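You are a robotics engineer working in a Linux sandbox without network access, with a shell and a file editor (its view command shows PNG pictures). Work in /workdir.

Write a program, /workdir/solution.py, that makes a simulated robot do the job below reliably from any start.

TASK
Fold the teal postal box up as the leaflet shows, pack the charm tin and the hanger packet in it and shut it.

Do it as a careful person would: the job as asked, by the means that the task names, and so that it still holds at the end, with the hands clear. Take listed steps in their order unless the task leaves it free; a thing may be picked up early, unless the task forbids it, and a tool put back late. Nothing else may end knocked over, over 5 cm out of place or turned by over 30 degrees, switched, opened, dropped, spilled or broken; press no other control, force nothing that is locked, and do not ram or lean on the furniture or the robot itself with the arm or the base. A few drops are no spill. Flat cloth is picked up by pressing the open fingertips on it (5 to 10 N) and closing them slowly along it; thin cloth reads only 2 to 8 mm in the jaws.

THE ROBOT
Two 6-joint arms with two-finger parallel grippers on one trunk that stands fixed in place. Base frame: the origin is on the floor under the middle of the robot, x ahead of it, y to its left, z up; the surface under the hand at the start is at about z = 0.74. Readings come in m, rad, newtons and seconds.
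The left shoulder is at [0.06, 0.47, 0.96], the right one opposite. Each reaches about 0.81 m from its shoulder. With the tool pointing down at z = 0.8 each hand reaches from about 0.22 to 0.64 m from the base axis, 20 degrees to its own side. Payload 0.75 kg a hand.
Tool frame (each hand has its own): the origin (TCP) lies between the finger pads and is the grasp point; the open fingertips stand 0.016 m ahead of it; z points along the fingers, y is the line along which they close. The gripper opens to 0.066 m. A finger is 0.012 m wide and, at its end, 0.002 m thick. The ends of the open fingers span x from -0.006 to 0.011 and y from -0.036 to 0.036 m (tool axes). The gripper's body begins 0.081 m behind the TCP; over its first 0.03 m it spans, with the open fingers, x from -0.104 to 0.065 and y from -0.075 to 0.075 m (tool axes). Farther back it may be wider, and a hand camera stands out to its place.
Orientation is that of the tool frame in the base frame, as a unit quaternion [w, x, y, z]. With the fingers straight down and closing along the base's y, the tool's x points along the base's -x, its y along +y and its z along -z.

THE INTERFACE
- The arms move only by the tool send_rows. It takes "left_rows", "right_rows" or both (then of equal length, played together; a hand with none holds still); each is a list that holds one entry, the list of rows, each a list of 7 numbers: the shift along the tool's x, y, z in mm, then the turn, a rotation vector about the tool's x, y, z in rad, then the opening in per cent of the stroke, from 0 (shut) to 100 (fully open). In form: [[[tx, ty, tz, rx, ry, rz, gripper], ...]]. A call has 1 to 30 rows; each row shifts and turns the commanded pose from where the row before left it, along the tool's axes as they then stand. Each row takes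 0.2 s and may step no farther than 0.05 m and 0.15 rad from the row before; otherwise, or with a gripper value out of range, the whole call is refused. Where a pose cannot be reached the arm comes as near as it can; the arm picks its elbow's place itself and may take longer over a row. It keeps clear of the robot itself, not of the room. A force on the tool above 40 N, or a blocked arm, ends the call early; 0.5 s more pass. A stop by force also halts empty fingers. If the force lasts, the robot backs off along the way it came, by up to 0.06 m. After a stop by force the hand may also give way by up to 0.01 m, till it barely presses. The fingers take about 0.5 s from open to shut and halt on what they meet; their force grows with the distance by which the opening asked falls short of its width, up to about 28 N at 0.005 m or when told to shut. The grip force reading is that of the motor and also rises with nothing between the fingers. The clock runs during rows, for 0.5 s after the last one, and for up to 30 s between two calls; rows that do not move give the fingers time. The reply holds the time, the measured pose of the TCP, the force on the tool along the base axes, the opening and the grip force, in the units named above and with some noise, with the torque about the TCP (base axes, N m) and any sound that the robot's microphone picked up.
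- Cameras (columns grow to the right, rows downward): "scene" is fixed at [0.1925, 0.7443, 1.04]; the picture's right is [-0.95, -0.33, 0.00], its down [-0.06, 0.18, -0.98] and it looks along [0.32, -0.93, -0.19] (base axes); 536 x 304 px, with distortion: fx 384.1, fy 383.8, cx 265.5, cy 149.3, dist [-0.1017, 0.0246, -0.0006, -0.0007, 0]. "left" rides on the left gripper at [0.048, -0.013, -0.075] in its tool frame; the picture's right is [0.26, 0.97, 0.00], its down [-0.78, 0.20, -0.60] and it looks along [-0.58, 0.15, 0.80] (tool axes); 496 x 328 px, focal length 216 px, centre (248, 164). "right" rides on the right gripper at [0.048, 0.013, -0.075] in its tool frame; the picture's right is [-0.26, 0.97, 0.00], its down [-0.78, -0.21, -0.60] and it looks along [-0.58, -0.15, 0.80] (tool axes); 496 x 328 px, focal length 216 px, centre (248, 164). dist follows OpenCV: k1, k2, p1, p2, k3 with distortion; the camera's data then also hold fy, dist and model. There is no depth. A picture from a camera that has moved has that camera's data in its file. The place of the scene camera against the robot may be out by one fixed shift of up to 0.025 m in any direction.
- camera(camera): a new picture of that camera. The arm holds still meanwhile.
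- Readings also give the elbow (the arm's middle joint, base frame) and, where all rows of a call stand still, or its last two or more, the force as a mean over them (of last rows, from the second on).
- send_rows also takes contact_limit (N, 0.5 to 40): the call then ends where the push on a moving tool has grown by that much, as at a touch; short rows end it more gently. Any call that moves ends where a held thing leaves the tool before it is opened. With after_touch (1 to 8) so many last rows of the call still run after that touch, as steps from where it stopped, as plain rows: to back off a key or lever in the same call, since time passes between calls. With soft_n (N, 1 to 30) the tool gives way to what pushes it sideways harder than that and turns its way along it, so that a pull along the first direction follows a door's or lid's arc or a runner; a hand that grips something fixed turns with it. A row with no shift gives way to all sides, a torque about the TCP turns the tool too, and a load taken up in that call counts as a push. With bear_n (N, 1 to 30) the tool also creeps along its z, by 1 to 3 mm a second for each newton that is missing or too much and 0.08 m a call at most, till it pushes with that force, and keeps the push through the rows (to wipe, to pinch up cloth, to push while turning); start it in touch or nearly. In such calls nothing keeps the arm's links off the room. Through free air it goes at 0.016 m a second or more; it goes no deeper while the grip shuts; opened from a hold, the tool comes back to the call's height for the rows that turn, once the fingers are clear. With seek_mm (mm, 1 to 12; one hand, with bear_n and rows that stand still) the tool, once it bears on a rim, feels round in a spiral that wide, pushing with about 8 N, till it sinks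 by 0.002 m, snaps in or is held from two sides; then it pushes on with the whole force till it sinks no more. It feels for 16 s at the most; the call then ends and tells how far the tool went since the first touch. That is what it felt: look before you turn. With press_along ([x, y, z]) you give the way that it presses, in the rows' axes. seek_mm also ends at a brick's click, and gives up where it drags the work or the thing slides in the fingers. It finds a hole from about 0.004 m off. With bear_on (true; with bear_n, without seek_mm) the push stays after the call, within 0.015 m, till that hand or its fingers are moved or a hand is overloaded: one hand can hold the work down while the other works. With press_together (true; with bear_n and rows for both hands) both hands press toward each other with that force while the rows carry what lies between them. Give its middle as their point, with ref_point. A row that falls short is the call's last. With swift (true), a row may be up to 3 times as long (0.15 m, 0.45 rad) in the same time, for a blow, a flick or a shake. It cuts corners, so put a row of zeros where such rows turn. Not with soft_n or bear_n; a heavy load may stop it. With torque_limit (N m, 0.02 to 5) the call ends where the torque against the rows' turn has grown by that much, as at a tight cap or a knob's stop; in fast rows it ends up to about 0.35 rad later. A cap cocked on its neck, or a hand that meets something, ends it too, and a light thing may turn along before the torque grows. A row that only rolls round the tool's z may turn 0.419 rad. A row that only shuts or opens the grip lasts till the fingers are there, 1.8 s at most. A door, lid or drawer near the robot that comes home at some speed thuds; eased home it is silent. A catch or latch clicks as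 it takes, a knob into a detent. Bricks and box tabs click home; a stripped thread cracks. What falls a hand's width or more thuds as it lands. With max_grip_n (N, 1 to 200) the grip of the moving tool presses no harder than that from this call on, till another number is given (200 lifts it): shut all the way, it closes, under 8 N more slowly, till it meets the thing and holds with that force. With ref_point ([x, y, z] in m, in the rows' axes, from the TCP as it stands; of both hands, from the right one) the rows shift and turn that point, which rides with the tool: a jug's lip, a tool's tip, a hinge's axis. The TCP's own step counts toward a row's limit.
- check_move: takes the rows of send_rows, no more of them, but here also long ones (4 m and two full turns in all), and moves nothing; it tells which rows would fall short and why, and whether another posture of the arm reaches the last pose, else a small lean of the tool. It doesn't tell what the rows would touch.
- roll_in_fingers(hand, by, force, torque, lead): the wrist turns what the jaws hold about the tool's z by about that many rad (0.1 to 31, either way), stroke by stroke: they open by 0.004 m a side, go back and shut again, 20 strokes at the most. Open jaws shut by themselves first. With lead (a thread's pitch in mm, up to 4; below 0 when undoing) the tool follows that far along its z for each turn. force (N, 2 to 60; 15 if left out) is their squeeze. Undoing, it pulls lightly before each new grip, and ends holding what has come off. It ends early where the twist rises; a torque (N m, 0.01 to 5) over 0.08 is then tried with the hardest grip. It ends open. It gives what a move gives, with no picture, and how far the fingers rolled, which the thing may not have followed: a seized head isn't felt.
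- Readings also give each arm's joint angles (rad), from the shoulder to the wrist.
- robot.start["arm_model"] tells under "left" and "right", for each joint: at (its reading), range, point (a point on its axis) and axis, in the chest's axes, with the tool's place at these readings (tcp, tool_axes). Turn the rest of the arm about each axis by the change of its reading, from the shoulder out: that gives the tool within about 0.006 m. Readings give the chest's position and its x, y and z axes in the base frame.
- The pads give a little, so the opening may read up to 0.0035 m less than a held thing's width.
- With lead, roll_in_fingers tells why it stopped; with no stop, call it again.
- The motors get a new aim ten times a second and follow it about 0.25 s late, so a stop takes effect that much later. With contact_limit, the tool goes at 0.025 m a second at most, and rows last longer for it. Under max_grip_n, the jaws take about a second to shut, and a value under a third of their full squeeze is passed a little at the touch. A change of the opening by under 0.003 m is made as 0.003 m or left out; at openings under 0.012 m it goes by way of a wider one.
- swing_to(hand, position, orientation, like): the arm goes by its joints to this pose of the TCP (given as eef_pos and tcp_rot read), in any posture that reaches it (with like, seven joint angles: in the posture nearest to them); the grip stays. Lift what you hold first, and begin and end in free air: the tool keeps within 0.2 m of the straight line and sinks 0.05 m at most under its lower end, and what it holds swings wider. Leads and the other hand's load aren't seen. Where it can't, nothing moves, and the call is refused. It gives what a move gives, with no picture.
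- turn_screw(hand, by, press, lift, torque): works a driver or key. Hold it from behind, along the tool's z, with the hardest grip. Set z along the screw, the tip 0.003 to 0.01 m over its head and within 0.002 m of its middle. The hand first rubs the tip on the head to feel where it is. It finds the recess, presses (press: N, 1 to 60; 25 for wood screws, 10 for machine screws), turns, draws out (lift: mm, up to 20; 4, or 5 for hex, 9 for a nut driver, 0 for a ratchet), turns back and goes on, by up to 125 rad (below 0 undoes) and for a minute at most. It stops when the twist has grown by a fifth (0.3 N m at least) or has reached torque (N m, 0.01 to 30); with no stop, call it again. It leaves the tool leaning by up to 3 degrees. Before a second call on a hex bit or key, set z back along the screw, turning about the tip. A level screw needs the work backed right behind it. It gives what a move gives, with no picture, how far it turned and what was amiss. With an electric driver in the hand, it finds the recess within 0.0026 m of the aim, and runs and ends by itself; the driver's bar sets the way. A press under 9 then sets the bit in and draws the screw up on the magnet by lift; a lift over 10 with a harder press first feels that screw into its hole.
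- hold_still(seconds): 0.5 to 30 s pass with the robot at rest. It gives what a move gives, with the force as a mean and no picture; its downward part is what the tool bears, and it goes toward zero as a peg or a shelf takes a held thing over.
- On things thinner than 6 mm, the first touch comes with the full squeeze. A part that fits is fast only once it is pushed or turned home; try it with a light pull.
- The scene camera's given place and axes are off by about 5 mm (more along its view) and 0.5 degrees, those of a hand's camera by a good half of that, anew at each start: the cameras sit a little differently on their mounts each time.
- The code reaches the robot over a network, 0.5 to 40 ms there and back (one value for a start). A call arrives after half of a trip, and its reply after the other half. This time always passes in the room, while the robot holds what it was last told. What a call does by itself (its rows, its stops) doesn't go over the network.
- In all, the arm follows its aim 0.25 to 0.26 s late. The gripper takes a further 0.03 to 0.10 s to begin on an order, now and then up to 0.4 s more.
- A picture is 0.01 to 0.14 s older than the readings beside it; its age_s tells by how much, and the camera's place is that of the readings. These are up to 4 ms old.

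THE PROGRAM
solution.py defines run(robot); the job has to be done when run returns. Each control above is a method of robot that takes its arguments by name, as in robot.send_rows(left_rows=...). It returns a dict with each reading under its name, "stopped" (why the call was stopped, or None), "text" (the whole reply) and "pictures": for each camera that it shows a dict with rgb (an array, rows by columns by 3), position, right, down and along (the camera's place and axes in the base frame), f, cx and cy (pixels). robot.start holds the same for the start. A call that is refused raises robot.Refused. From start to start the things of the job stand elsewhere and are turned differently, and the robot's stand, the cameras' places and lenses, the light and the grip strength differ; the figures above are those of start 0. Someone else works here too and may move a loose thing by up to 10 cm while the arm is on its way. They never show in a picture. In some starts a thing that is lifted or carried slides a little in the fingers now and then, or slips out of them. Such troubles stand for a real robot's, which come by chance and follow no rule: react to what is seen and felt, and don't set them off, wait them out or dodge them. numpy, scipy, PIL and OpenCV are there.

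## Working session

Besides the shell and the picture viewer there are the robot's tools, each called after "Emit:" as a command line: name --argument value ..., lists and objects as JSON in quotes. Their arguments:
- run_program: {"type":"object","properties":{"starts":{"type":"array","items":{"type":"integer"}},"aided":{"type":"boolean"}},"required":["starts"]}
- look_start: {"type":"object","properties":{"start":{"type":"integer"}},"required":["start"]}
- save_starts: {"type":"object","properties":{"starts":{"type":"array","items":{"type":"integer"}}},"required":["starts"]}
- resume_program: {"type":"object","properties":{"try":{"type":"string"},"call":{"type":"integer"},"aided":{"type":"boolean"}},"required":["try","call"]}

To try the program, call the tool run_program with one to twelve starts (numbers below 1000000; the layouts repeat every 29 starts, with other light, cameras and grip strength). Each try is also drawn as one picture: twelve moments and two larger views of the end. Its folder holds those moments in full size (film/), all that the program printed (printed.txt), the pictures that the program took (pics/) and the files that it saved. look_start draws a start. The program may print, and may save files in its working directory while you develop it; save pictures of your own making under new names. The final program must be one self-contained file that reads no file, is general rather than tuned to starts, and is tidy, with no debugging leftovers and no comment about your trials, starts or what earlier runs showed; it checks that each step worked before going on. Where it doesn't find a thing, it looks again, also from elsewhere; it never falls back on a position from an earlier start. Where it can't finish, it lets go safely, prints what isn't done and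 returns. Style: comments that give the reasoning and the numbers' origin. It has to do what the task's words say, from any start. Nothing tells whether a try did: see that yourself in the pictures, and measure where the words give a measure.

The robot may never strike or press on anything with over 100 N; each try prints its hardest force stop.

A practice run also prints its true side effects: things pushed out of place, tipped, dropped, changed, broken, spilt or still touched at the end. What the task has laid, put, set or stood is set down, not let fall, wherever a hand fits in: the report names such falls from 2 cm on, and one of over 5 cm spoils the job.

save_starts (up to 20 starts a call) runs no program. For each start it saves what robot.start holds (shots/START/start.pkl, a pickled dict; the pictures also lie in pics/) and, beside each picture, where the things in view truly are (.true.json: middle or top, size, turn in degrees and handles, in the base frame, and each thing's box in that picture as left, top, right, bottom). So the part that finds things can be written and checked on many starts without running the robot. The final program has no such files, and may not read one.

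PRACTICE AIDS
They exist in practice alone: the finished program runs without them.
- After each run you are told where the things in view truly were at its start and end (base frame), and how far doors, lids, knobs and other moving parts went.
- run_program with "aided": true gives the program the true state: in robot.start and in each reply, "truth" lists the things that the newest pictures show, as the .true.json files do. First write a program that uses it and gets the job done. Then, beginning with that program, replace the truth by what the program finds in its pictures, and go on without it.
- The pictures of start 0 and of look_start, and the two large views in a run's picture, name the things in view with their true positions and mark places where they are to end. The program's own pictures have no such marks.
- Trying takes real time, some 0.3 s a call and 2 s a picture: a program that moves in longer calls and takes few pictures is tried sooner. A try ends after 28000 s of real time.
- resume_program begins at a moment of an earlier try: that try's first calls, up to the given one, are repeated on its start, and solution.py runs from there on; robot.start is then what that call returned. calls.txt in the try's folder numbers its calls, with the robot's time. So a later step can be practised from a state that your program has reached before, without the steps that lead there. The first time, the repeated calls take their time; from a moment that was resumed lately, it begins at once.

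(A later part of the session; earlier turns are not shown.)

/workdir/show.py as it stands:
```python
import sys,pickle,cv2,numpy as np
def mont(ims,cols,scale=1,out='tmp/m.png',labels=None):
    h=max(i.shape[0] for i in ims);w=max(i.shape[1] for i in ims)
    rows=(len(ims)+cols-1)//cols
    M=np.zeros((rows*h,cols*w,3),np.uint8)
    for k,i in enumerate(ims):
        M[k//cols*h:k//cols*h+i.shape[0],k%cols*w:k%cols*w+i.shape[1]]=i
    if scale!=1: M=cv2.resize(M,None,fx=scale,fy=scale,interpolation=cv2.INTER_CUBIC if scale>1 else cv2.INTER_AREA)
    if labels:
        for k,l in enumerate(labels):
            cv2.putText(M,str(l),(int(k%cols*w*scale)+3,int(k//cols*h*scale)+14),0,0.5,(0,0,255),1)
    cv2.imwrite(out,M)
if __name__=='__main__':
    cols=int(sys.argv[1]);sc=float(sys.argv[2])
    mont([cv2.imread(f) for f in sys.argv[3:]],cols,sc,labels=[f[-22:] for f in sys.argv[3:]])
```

```bash
cd /workdir; R=$(ls -d runs/*|tail -1); cat $R/printed.txt; python3 show.py 3 1.2 $(ls $R/pics/*.png | tail -11 | sed -n '1,3p;9,11p')
```

```text
(0.3346 -0.0136 -105.7)  0.9400729546638874 (0.3320 -0.0120 -106.0)  [9, 8, 9, 9, 8, 9, 10, 9, 8, 9, 9, 8, 9, 10, 9, 9, 9]
CHECKPOINT cal call 36
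        #37 l tip [-20.8  -1.4  38.6] err [-0.7 -1.3 -1.3] F [-6.6 -9.5  4.9] (0.3320 -0.0120 -106.0)  0
        #37 r tip [124.2   0.6  29.5] err [ 1.   0.7 -0.6] F [ 8.9 -1.9  4.7] (0.3320 -0.0120 -106.0)  0
        #38 l tip [-19.3  -1.5   9.1] err [ 0.8 -1.4 -0.9] F [-5.6 -9.2  5.4] (0.3320 -0.0120 -106.0)  0
        #38 r tip [121.3   1.1   9.3] err [-1.7  0.9  1.3] F [-0.7  1.1  3.9] (0.3320 -0.0120 -106.0)  0
        #39 l tip [-18.7  -0.    9.6] err [ 1.3 -0.  -0.4] F [-1.3  0.1 -2.9] (0.3320 -0.0120 -106.0)  0
        #39 r tip [122.6   0.5   8.1] err [-0.4  0.4  0.1] F [-2.3  1.6  3.9] (0.3320 -0.0120 -106.0)  0
        #40 l tip [-19.3   0.1   9.3] err [ 0.6  0.1 -0.7] F [ 7.8 11.1 -7.3] (0.3320 -0.0120 -106.0)  0
        #40 r tip [122.8   0.4   8. ] err [-0.2  0.4 -0.1] F [-1.7  1.9  4.1] (0.3320 -0.0120 -106.0)  0
down    #41 l tip [-19.9   0.9   8.2] err [0.1 0.9 1.2] F [-3.1 -5.3  4.7] (0.3320 -0.0120 -106.0)  0
down    #42 l tip [-20.2   0.7   5.2] err [-0.2  0.7  1.3] F [ -7.7 -10.2   5.9] (0.3320 -0.0120 -106.0)  0
down    #43 l tip [-19.    1.8   4.9] err [1.  1.8 3.9] F [ -8.  -10.8   9.6] (0.3330 -0.0140 -106.0)  0
down    #44 l tip [-18.5   2.3   4.9] err [1.4 2.3 6.8] F [-5.3 -7.6 11.9] (0.3330 -0.0140 -106.0)  0
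down    #45 l tip [-17.7   3.6   4.8] err [2.2 3.5 9.8] F [-6.6 -7.9 14.6] (0.3340 -0.0150 -106.0)  0
down    #46 l tip [-16.9   4.5   4.9] err [ 2.9  4.3 12.8] F [-9.4 -9.1 17.6] (0.3350 -0.0160 -105.0)  0
down    #47 r tip [123.8  -0.3   4.9] err [ 0.6 -0.3 -0.2] F [-0.7  1.5  4.7] (0.3350 -0.0160 -105.0)  0
down    #48 r tip [124.2  -0.5   2.8] err [ 1.1 -0.5 -0.3] F [0.7 0.5 5.1] (0.3350 -0.0170 -105.0)  0
down    #49 r tip [124.4  -0.6   1.5] err [ 1.2 -0.5  0.3] F [ 4.8 -1.3  9. ] (0.3350 -0.0170 -105.0)  0
down    #50 r tip [124.   -0.5   1.4] err [1.  0.  2.3] F [10.4 -2.3 16. ] (0.3350 -0.0170 -105.0)  0
down    #51 r tip [124.2  -0.2   1.5] err [1.2 0.4 4.4] F [12.8 -3.3 21.2] (0.3350 -0.0170 -105.0)  0
CHECKPOINT down call 54
in      #55 r tip [124.2  -0.1   1.4] err [4.  0.6 3.2] F [24.3 -7.7 22.9] (0.3350 -0.0170 -105.0)  0
  #56 stopped in row 1 (right hand): the force on the tool passed its limit at 40 N (the readings are from after the stop); the commanded pose is now the measured one ['stops so far: 1, the hardest at 40 N', 'stopped in row 1 (right hand): the force on the tool passed its limit at 40 N (the readings are from after the stop); the commanded pose is now the measured one']
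in      #56 r tip [124.3  -0.5   1.4] err [0. 0. 0.] F [0.  0.6 4.7] (0.3350 -0.0170 -105.0)  0
  #57 stopped in row 1 (right hand): the force on the tool passed its limit at 41 N (the readings are from after the stop); the commanded pose is now the measured one ['stops so far: 2, the hardest at 41 N', 'stopped in row 1 (right hand): the force on the tool passed its limit at 41 N (the readings are from after the stop); the commanded pose is now the measured one']
in      #57 r tip [124.2  -0.4   1.5] err [0. 0. 0.] F [0.9 1.  4.8] (0.3350 -0.0170 -105.0)  0
  #58 stopped in row 1 (right hand): the force on the tool passed its limit at 48 N (the readings are from after the stop); the commanded pose is now the measured one ['stops so far: 3, the hardest at 48 N', 'stopped in row 1 (right hand): the force on the tool passed its limit at 48 N (the readings are from after the stop); the commanded pose is now the measured one']
in      #58 r tip [124.   -0.5   1.5] err [0. 0. 0.] F [-1.4  1.4  3.1] (0.3350 -0.0180 -105.0)  0
  #59 stopped in row 1 (right hand): the force on the tool passed its limit at 41 N (the readings are from after the stop); the commanded pose is now the measured one ['stops so far: 4, the hardest at 48 N', 'stopped in row 1 (right hand): the force on the tool passed its limit at 41 N (the readings are from after the stop); the commanded pose is now the measured one']
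up      #60 r tip [122.6   0.    1.7] err [0. 0. 0.] F [-1.1  1.4  5. ] (0.3350 -0.0180 -105.0)  0
  #61 None ['stops so far: 4, the hardest at 48 N']
up      #62 r tip [118.    1.8   1.7] err [ 7.2  2.4 -0.7] F [14.6 -2.7 10.5] (0.3370 -0.0160 -105.0)  0
  #63 None ['stops so far: 4, the hardest at 48 N']
up      #64 r tip [114.3   2.3   2.6] err [ 4.   2.4 -1.7] F [ 5.  -0.8 -4.7] (0.3380 -0.0130 -106.0)  0
  #65 None ['stops so far: 4, the hardest at 48 N']
up      #66 r tip [113.3   1.2   3.6] err [ 3.5  1.2 -2.7] F [ 2.1 -0.9 -7.5] (0.3390 -0.0120 -106.0)  0
  #67 None ['stops so far: 4, the hardest at 48 N']
up      #68 r tip [110.5   0.7   8.1] err [ 1.6  0.6 -1.1] F [-1.8 -0.2 -7.5] (0.3390 -0.0120 -106.0)  0
  #69 None ['stops so far: 4, the hardest at 48 N']
up      #70 r tip [109.7   0.3  10.2] err [ 1.6  0.3 -1.9] F [ 0.5 -1.6 -7.7] (0.3390 -0.0120 -106.0)  0
```

View /workdir/tmp/m.png

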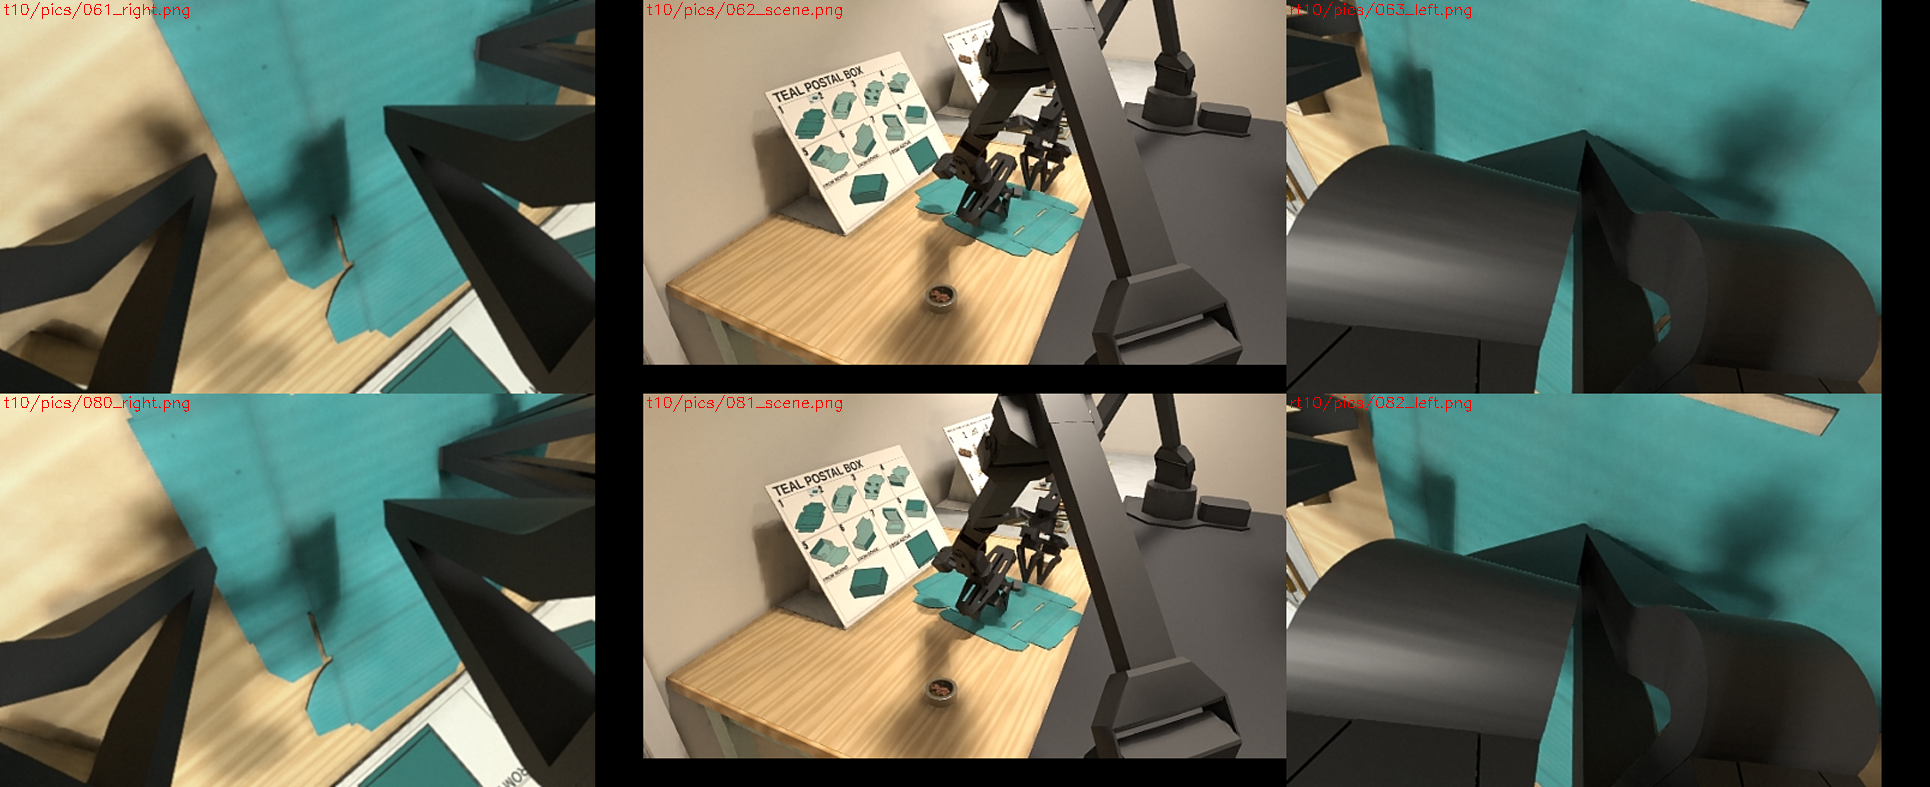

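```bash
cd /workdir; ls; wc -l src/* tmp/*.py; cat mk.sh
```

```text
mk.sh
pics
runs
shots
show.py
solution.py
src
start0
tmp
  103 src/a_base.py
  152 src/b_model.py
  303 src/c_see.py
  151 src/d_rig.py
   68 src/z_dev.py
   60 tmp/b_rig0.py
   28 tmp/cal.py
   22 tmp/e.py
   26 tmp/e1.py
   14 tmp/e2.py
   12 tmp/e3.py
   69 tmp/fing.py
   72 tmp/fit0.py
   13 tmp/grid.py
   30 tmp/kin.py
   17 tmp/rect.py
   20 tmp/t.py
 1160 total
cd /workdir; cat src/[a-y]_*.py src/z_dev.py "$@" > solution.py; python3 -c "import ast;ast.parse(open('solution.py').read())"
```

```bash
cd /workdir; cat src/a_base.py src/b_model.py src/d_rig.py
```

```text
import numpy as np
import cv2
from scipy.spatial.transform import Rotation, Slerp
from scipy.optimize import least_squares
from scipy import ndimage

X, Y, Z = np.eye(3)
HANDS = ("left", "right")
SHOULDER = {"left": np.array([0.06, 0.47, 0.96]), "right": np.array([0.06, -0.47, 0.96])}
UPPER, FORE, HAND = 0.3058, 0.300, 0.1997
DOWN = np.diag([-1.0, 1.0, -1.0])


def vec(*a):
    return np.array(a, float)


def unit(a):
    return np.asarray(a, float) / np.linalg.norm(a)


def rot(axis, deg):
    return Rotation.from_rotvec(unit(axis) * np.radians(deg)).as_matrix()


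def expm(rv):
    return cv2.Rodrigues(np.asarray(rv, float))[0]


def logm(R):
    return Rotation.from_matrix(R).as_rotvec()


def from_quat(q):
    return Rotation.from_quat([q[1], q[2], q[3], q[0]]).as_matrix()


def to_quat(R):
    q = Rotation.from_matrix(R).as_quat()
    return [float(q[3]), float(q[0]), float(q[1]), float(q[2])]


def frame(z, x=None, y=None):
    z = unit(z)
    if x is not None:
        y = unit(np.cross(z, x))
    else:
        y = unit(y - z * np.dot(y, z))
    return np.column_stack([np.cross(y, z), y, z])


def ry(a):
    c, s = np.cos(a), np.sin(a)
    return np.array([[c, 0, s], [0, 1, 0], [-s, 0, c]])


def rz(a):
    c, s = np.cos(a), np.sin(a)
    return np.array([[c, -s, 0], [s, c, 0], [0, 0, 1]])


def rx(a):
    c, s = np.cos(a), np.sin(a)
    return np.array([[1, 0, 0], [0, c, -s], [0, s, c]])


SIGN = {"left": -1.0, "right": 1.0}
KNEE = 0.196


def fk(hand, q, full=False):
    s = SIGN[hand]
    A = rz(s * q[0])
    elbow = SHOULDER[hand] + A @ ry(q[1] + KNEE) @ Z * UPPER
    B = A @ ry(q[1] + q[2])
    wrist = elbow + B @ Z * FORE
    C = B @ rz(s * q[3]) @ ry(q[4])
    R = C @ rz(s * q[5])
    p = wrist + R[:, 2] * HAND
    if full:
        axes = np.array([s * Z, A[:, 1], A[:, 1], s * B[:, 2], C[:, 1], s * C[:, 2]])
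        pts = np.array([SHOULDER[hand], SHOULDER[hand], elbow, wrist, wrist, wrist])
        return p, R, axes, pts
    return p, R


def ik(hand, p, R, flip=False):
    s = SIGN[hand]
    w = p - R[:, 2] * HAND - SHOULDER[hand]
    d = np.linalg.norm(w)
    dd = min(d, UPPER + FORE - 1e-6)
    phi = np.arctan2(w[1], w[0])
    pitch = np.arctan2(np.hypot(w[0], w[1]), w[2])
    a = np.arccos((UPPER**2 + dd**2 - FORE**2) / (2 * UPPER * dd))
    b = np.arccos((FORE**2 + dd**2 - UPPER**2) / (2 * FORE * dd))
    q1 = pitch - a - KNEE
    q2 = pitch + b - q1
    W = (rz(phi) @ ry(q1 + q2)).T @ R
    q4 = np.arccos(np.clip(W[2, 2], -1, 1)) * (-1 if flip else 1)
    k = np.sign(q4) or 1
    q3 = np.arctan2(k * W[1, 2], k * W[0, 2])
    q5 = np.arctan2(k * W[2, 1], -k * W[2, 0])
    return vec(s * phi, q1, q2, s * q3, q4, s * q5), d


# ---------------------------------------------------------------- the box as a chain of panels
TABLE = 0.740
CARD = 0.0028


def _mirror(half):
    return half + [(-u, v) for u, v in half[::-1]]


def _panels():
    out = {"base": (None, (0, 0), (0, 1), _mirror([(76.5, -54.2), (76.5, 54.2)])),
           "front": ("base", (0, -54.2), (0, -1), _mirror([(77.5, -93.2), (77.5, -54.2)])),
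           "top": ("front", (0, -93.2), (0, -1), _mirror([(74, -99.9), (74, -93.2)])),
           "inner": ("top", (0, -99.9), (0, -1), _mirror([(71, -137), (74, -99.9)])),
           "back": ("base", (0, 54.2), (0, 1), _mirror([(76.5, 54.2), (76.5, 93.1)])),
           "lid": ("back", (0, 93.1), (0, 1), _mirror([(72, 93.1), (72, 191.1)])),
           "flap": ("lid", (0, 191.1), (0, 1), _mirror([(66.7, 191.1), (55.5, 221.3)]))}
    for tag, s in (("R", 1), ("L", -1)):
        def own(pts):
            return [(s * u, v) for u, v in pts[::s]]
        out["side" + tag] = ("base", (s * 76.5, 0), (s, 0),
                             own([(76.5, -50.7), (115.5, -50.7), (115.5, 50.7), (76.5, 50.7)]))
        out["fear" + tag] = ("side" + tag, (s * 96.7, -50.7), (0, -1),
                             own([(79.3, -100), (104, -100), (113.8, -81), (113.8, -50.7), (79.3, -50.7)]))
        out["bear" + tag] = ("side" + tag, (s * 96.7, 50.7), (0, 1),
                             own([(79.3, 50.7), (113.8, 50.7), (113.8, 78), (104, 97), (79.3, 97)]))
        out["wing" + tag] = ("lid", (s * 72, 142), (s, 0),
                             own([(72, 97), (80, 101.5), (89.5, 109.5), (103.8, 133), (103.8, 171.3), (72, 185)]))
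    return out


class Panel:
    def __init__(self, name, parent, hinge, outward, outline):
        self.name, self.parent = name, parent
        self.hinge = vec(*hinge, 0) / 1000
        self.outward = vec(*outward, 0)
        self.axis = np.cross(self.outward, Z)
        self.corners = np.array([(u, v, 0) for u, v in outline], float) / 1000
        along = np.roll(self.corners, -1, 0) - self.corners
        self.lengths = np.linalg.norm(along, axis=1)
        self.along = along / self.lengths[:, None]
        self.normals = np.cross(self.along, Z)


PANELS = {name: Panel(name, *data) for name, data in _panels().items()}
HINGES = [name for name in PANELS if name != "base"]


def lineage(name):
    return [] if name == "base" else lineage(PANELS[name].parent) + [name]


class Box:
    """Pose of the floor panel's middle (x, y, z, two small tilts, yaw) and the creases' angles."""

    def __init__(self, x, y, yaw):
        self.x = np.zeros(6 + len(HINGES))
        self.x[:6] = x, y, TABLE + CARD / 2, 0, 0, yaw

    def copy(self, **angles):
        other = Box(0, 0, 0)
        other.x = self.x.copy()
        for name, deg in angles.items():
            other[name] = deg
        return other

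    def __getitem__(self, name):
        return np.degrees(self.x[6 + HINGES.index(name)])

    def __setitem__(self, name, deg):
        self.x[6 + HINGES.index(name)] = np.radians(deg)

    @property
    def R(self):
        return expm(vec(self.x[3], self.x[4], 0)) @ rz(self.x[5])

    def at(self, u, v, w):
        """Base-frame point from millimetres along, across and above the table."""
        return vec(self.x[0], self.x[1], TABLE) + rz(self.x[5]) @ vec(u, v, w) / 1000

    def dir(self, u, v, w):
        return rz(self.x[5]) @ unit(vec(u, v, w))

    def local(self, p):
        return (np.asarray(p) - vec(self.x[0], self.x[1], TABLE)) @ rz(self.x[5]) * 1000

    def frames(self):
        out = {"base": (self.R, self.x[:3])}
        for name, angle in zip(HINGES, self.x[6:]):
            panel = PANELS[name]
            R, t = out[panel.parent]
            turn = expm(panel.axis * angle)
            out[name] = (R @ turn, t + R @ (panel.hinge - turn @ panel.hinge))
        return out

    def on(self, name, u, v, w=0):
        """Where the point (u, v) of the flat blank now is, w mm off the panel's inner face side."""
        R, t = self.frames()[name]
        return t + R @ vec(u, v, w) / 1000

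    def __str__(self):
        return "(%.4f %.4f %.1f) " % (self.x[0], self.x[1], np.degrees(self.x[5])) + " ".join(
            "%s=%.0f" % (n, self[n]) for n in HINGES if abs(self[n]) > 1.5)


def _edge_samples(step=0.005):
    rows = []
    for k, panel in enumerate(PANELS.values()):
        for a, d, n, length in zip(panel.corners, panel.along, panel.normals, panel.lengths):
            count = int(length / step)
            for s in (np.arange(count) + 0.5) / max(count, 1):
                rows.append([k, *(a + d * length * s), *d, *n])
    rows = np.array(rows)
    return rows[:, 0].astype(int), rows[:, 1:4], rows[:, 4:7], rows[:, 7:10]


EDGE_PANEL, EDGE_POINT, EDGE_ALONG, EDGE_OUT = _edge_samples()
MOVES = np.array([[hinge in lineage(name) for hinge in HINGES] for name in PANELS])


def cast(frames, origin, rays, grow=0.0):
    """Nearest panel along each ray (-1: none) and its distance in ray lengths."""
    best = np.full(len(rays), np.inf)
    which = np.full(len(rays), -1)
    for k, (name, (R, t)) in enumerate(frames.items()):
        panel = PANELS[name]
        o, d = (origin - t) @ R, rays @ R
        normals = np.vstack([panel.normals, Z, -Z])
        limits = np.r_[(panel.normals * panel.corners).sum(1) + grow, CARD / 2, CARD / 2]
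        rate = d @ normals.T
        rate[np.abs(rate) < 1e-9] = 1e-9
        s = (limits - normals @ o) / rate
        enter = np.where(rate < 0, s, -np.inf).max(1)
        leave = np.where(rate > 0, s, np.inf).min(1)
        hit = (enter < leave) & (enter > 0) & (enter < best)
        best[hit], which[hit] = enter[hit], k
    return which, best


# ---------------------------------------------------------------- the fingers
def finger(width, side, back=False):
    """Corners of one finger's tapering end in the tool frame; with back, of the whole finger."""
    pts = [(x, y, 16.1) for x in (-1.4, 8.1) for y in (0.1, 2.8)]
    pts += [(x, y, -30) for x in (-17.9, 17.9) for y in (4.55, 21.3)]
    if back:
        pts += [(x, y, -52) for x in (-22, 31) for y in (4.5, 25)]
        pts += [(x, y, -74) for x in (-20, 20) for y in (4.5, 25)]
    pts = np.array(pts) / 1000
    pts[:, 1] = side * (pts[:, 1] + width / 2)
    return pts


# ---------------------------------------------------------------- moving the arms
STROKE = 0.066


def between(a, b, s):
    return a[0] + (b[0] - a[0]) * s, a[1] @ expm(logm(a[1].T @ b[1]) * s)


class Arm:
    def __init__(self, hand):
        self.hand = hand
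        # Joint friction leaves waist, shoulder and elbow behind their aim: [when turning down, when turning up].
        self.lags = np.radians([[0.1, -0.05], [0.95, -0.5], [0.3, -0.4]])
        self.lag = np.zeros(3)
        self.run = np.zeros(3)
        self.turn_trim = np.zeros(3)


class Rig:
    def __init__(self, robot):
        self.robot, self.reading = robot, robot.start
        self.eyes = Eyes()
        self.arms = {h: Arm(h) for h in HANDS}
        for h, arm in self.arms.items():
            arm.width = self.width(h)
            self.resync(h)

    def read(self, hand):
        return np.array(self.reading[hand + "_eef_pos"]), from_quat(self.reading[hand + "_tcp_rot"])

    def joints(self, hand):
        return np.delete(self.reading[hand + "_joint angles"], 2)

    def width(self, hand):
        return self.reading[hand + "_grip_width"]

    def pose(self, hand):
        return self.eyes.true_pose(hand, *self.read(hand), self.joints(hand))

    def resync(self, hand):
        arm = self.arms[hand]
        arm.command, arm.q = self.read(hand), self.joints(hand)
        arm.aim = self.pose(hand)
        arm.lag, arm.run = np.zeros(3), np.zeros(3)

    def _command(self, hand, pose):
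        """The pose to ask for so that the hand truly comes to rest at pose."""
        arm = self.arms[hand]
        q = min((ik(hand, *pose, flip)[0] - self.eyes.offsets(hand) for flip in (False, True)),
                key=lambda q: np.abs(q - arm.q).sum())
        dq = (q - arm.q)[:3]
        arm.run = np.where(arm.run * dq > 0, arm.run + dq, np.where(np.abs(dq) > 2e-4, dq, arm.run))
        arm.lag += (np.where(dq > 0, arm.lags[:, 1], arm.lags[:, 0]) - arm.lag) * np.minimum(1, np.abs(dq) / 0.002)
        arm.q, arm.aim = q, pose
        q = q.copy()
        q[:3] -= arm.lag
        p, R = fk(hand, q)
        return p, expm(arm.turn_trim) @ R

    def play(self, paths, widths=None, **options):
        """Run the hands along lists of true poses, one row each. False if the robot stopped early."""
        count = len(next(iter(paths.values())))
        widths = {h: np.broadcast_to((widths or {}).get(h, self.arms[h].width), count) for h in paths}
        for first in range(0, count, 30):
            rows = {}
            for h, path in paths.items():
                arm, out = self.arms[h], []
                for pose, arm.width in zip(path[first:first + 30], widths[h][first:first + 30]):
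                    (p0, R0), (p1, R1) = arm.command, self._command(h, pose)
                    arm.command = p1, R1
                    opening = np.clip(100 * arm.width / STROKE, 0, 100)
                    out.append([float(v) for v in (*(R0.T @ (p1 - p0) * 1000), *logm(R0.T @ R1), opening)])
                rows[h + "_rows"] = [out]
            self.reading = self.call("send_rows", **rows, **options)
            if self.reading["stopped"] or "out of reach" in self.reading["text"]:
                for h in paths:
                    self.resync(h)
                return False
        return True

    def call(self, name, **args):
        return getattr(self.robot, name)(**args)

    def move(self, ways, step=0.025, turn=0.11, widths=None, rows=1, **options):
        """Go through each hand's list of poses in straight lines, at most step m and turn rad a row."""
        ways = {h: [self.arms[h].aim] + (w if isinstance(w, list) else [w]) for h, w in ways.items()}
        paths = {h: [] for h in ways}
        for i in range(len(next(iter(ways.values()))) - 1):
            count = max(rows, *(int(np.ceil(max(np.linalg.norm(w[i + 1][0] - w[i][0]) / step,
                                                np.linalg.norm(logm(w[i][1].T @ w[i + 1][1])) / turn)))
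                                for w in ways.values()))
            for h, w in ways.items():
                paths[h] += [between(w[i], w[i + 1], (k + 1) / count) for k in range(count)]
        return self.play(paths, widths, **options)

    def error(self, hand):
        return self.pose(hand)[0] - self.arms[hand].aim[0]

    def learn(self, hand):
        """In free air, what is left between command and reading is the friction's doing."""
        arm = self.arms[hand]
        p, R = self.read(hand)
        _, _, axes, points = fk(hand, self.joints(hand), True)
        lag = np.linalg.solve(np.cross(axes[:3], p - points[:3]).T, p - arm.command[0])
        arm.turn_trim -= 0.5 * logm(self.pose(hand)[1] @ arm.aim[1].T)
        arm.turn_trim = np.clip(arm.turn_trim, -0.04, 0.04)
        for j in range(3):
            change = lag[j] - arm.lag[j]
            if abs(arm.run[j]) > 0.003:
                side = int(arm.run[j] > 0)
                arm.lags[j, side] += 0.7 * (lag[j] - arm.lags[j, side])
            else:
                arm.lags[j] += 0.3 * change
            if j == 0:
                arm.lags[0] = arm.lags[0].mean() + np.radians([0.07, -0.07])
        arm.lags[:, 0] = np.maximum(arm.lags[:, 0], arm.lags[:, 1])
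        arm.lag = lag
        arm.q = arm.q.copy()
        arm.q[:3] += np.linalg.solve(np.cross(axes[:3], p - points[:3]).T, self.error(hand))

    def settle(self, *hands, within=0.001, tries=4):
        for _ in range(tries):
            off = [h for h in hands if np.linalg.norm(self.error(h)) > within]
            if not off:
                return True
            for h in off:
                self.learn(h)
            self.play({h: [self.arms[h].aim] for h in off})
        return all(np.linalg.norm(self.error(h)) < 2 * within for h in hands)

    def grip(self, hand, width, **options):
        return self.play({hand: [self.arms[hand].aim] * 2}, {hand: width}, **options)

    def look(self, camera):
        return View(camera, self.call("camera", camera=camera)["pictures"][camera], self.reading)


def tip_pose(point, R, width=0.0, side=0):
    """The tool pose that puts a fingertip's inner edge (side -1 or 1; 0: the shut pair's end) at point."""
    return point - R @ vec(0.0034, side * width / 2, 0.0161), R


def tip_of(pose, width=0.0, side=0):
    return pose[0] + pose[1] @ vec(0.0034, side * width / 2, 0.0161)


def lowest(R, width):
    """How far the fingers' lowest corner lies under the tool's origin."""
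    return -min((finger(width, s, True) @ R[2]).min() for s in (-1, 1))
```

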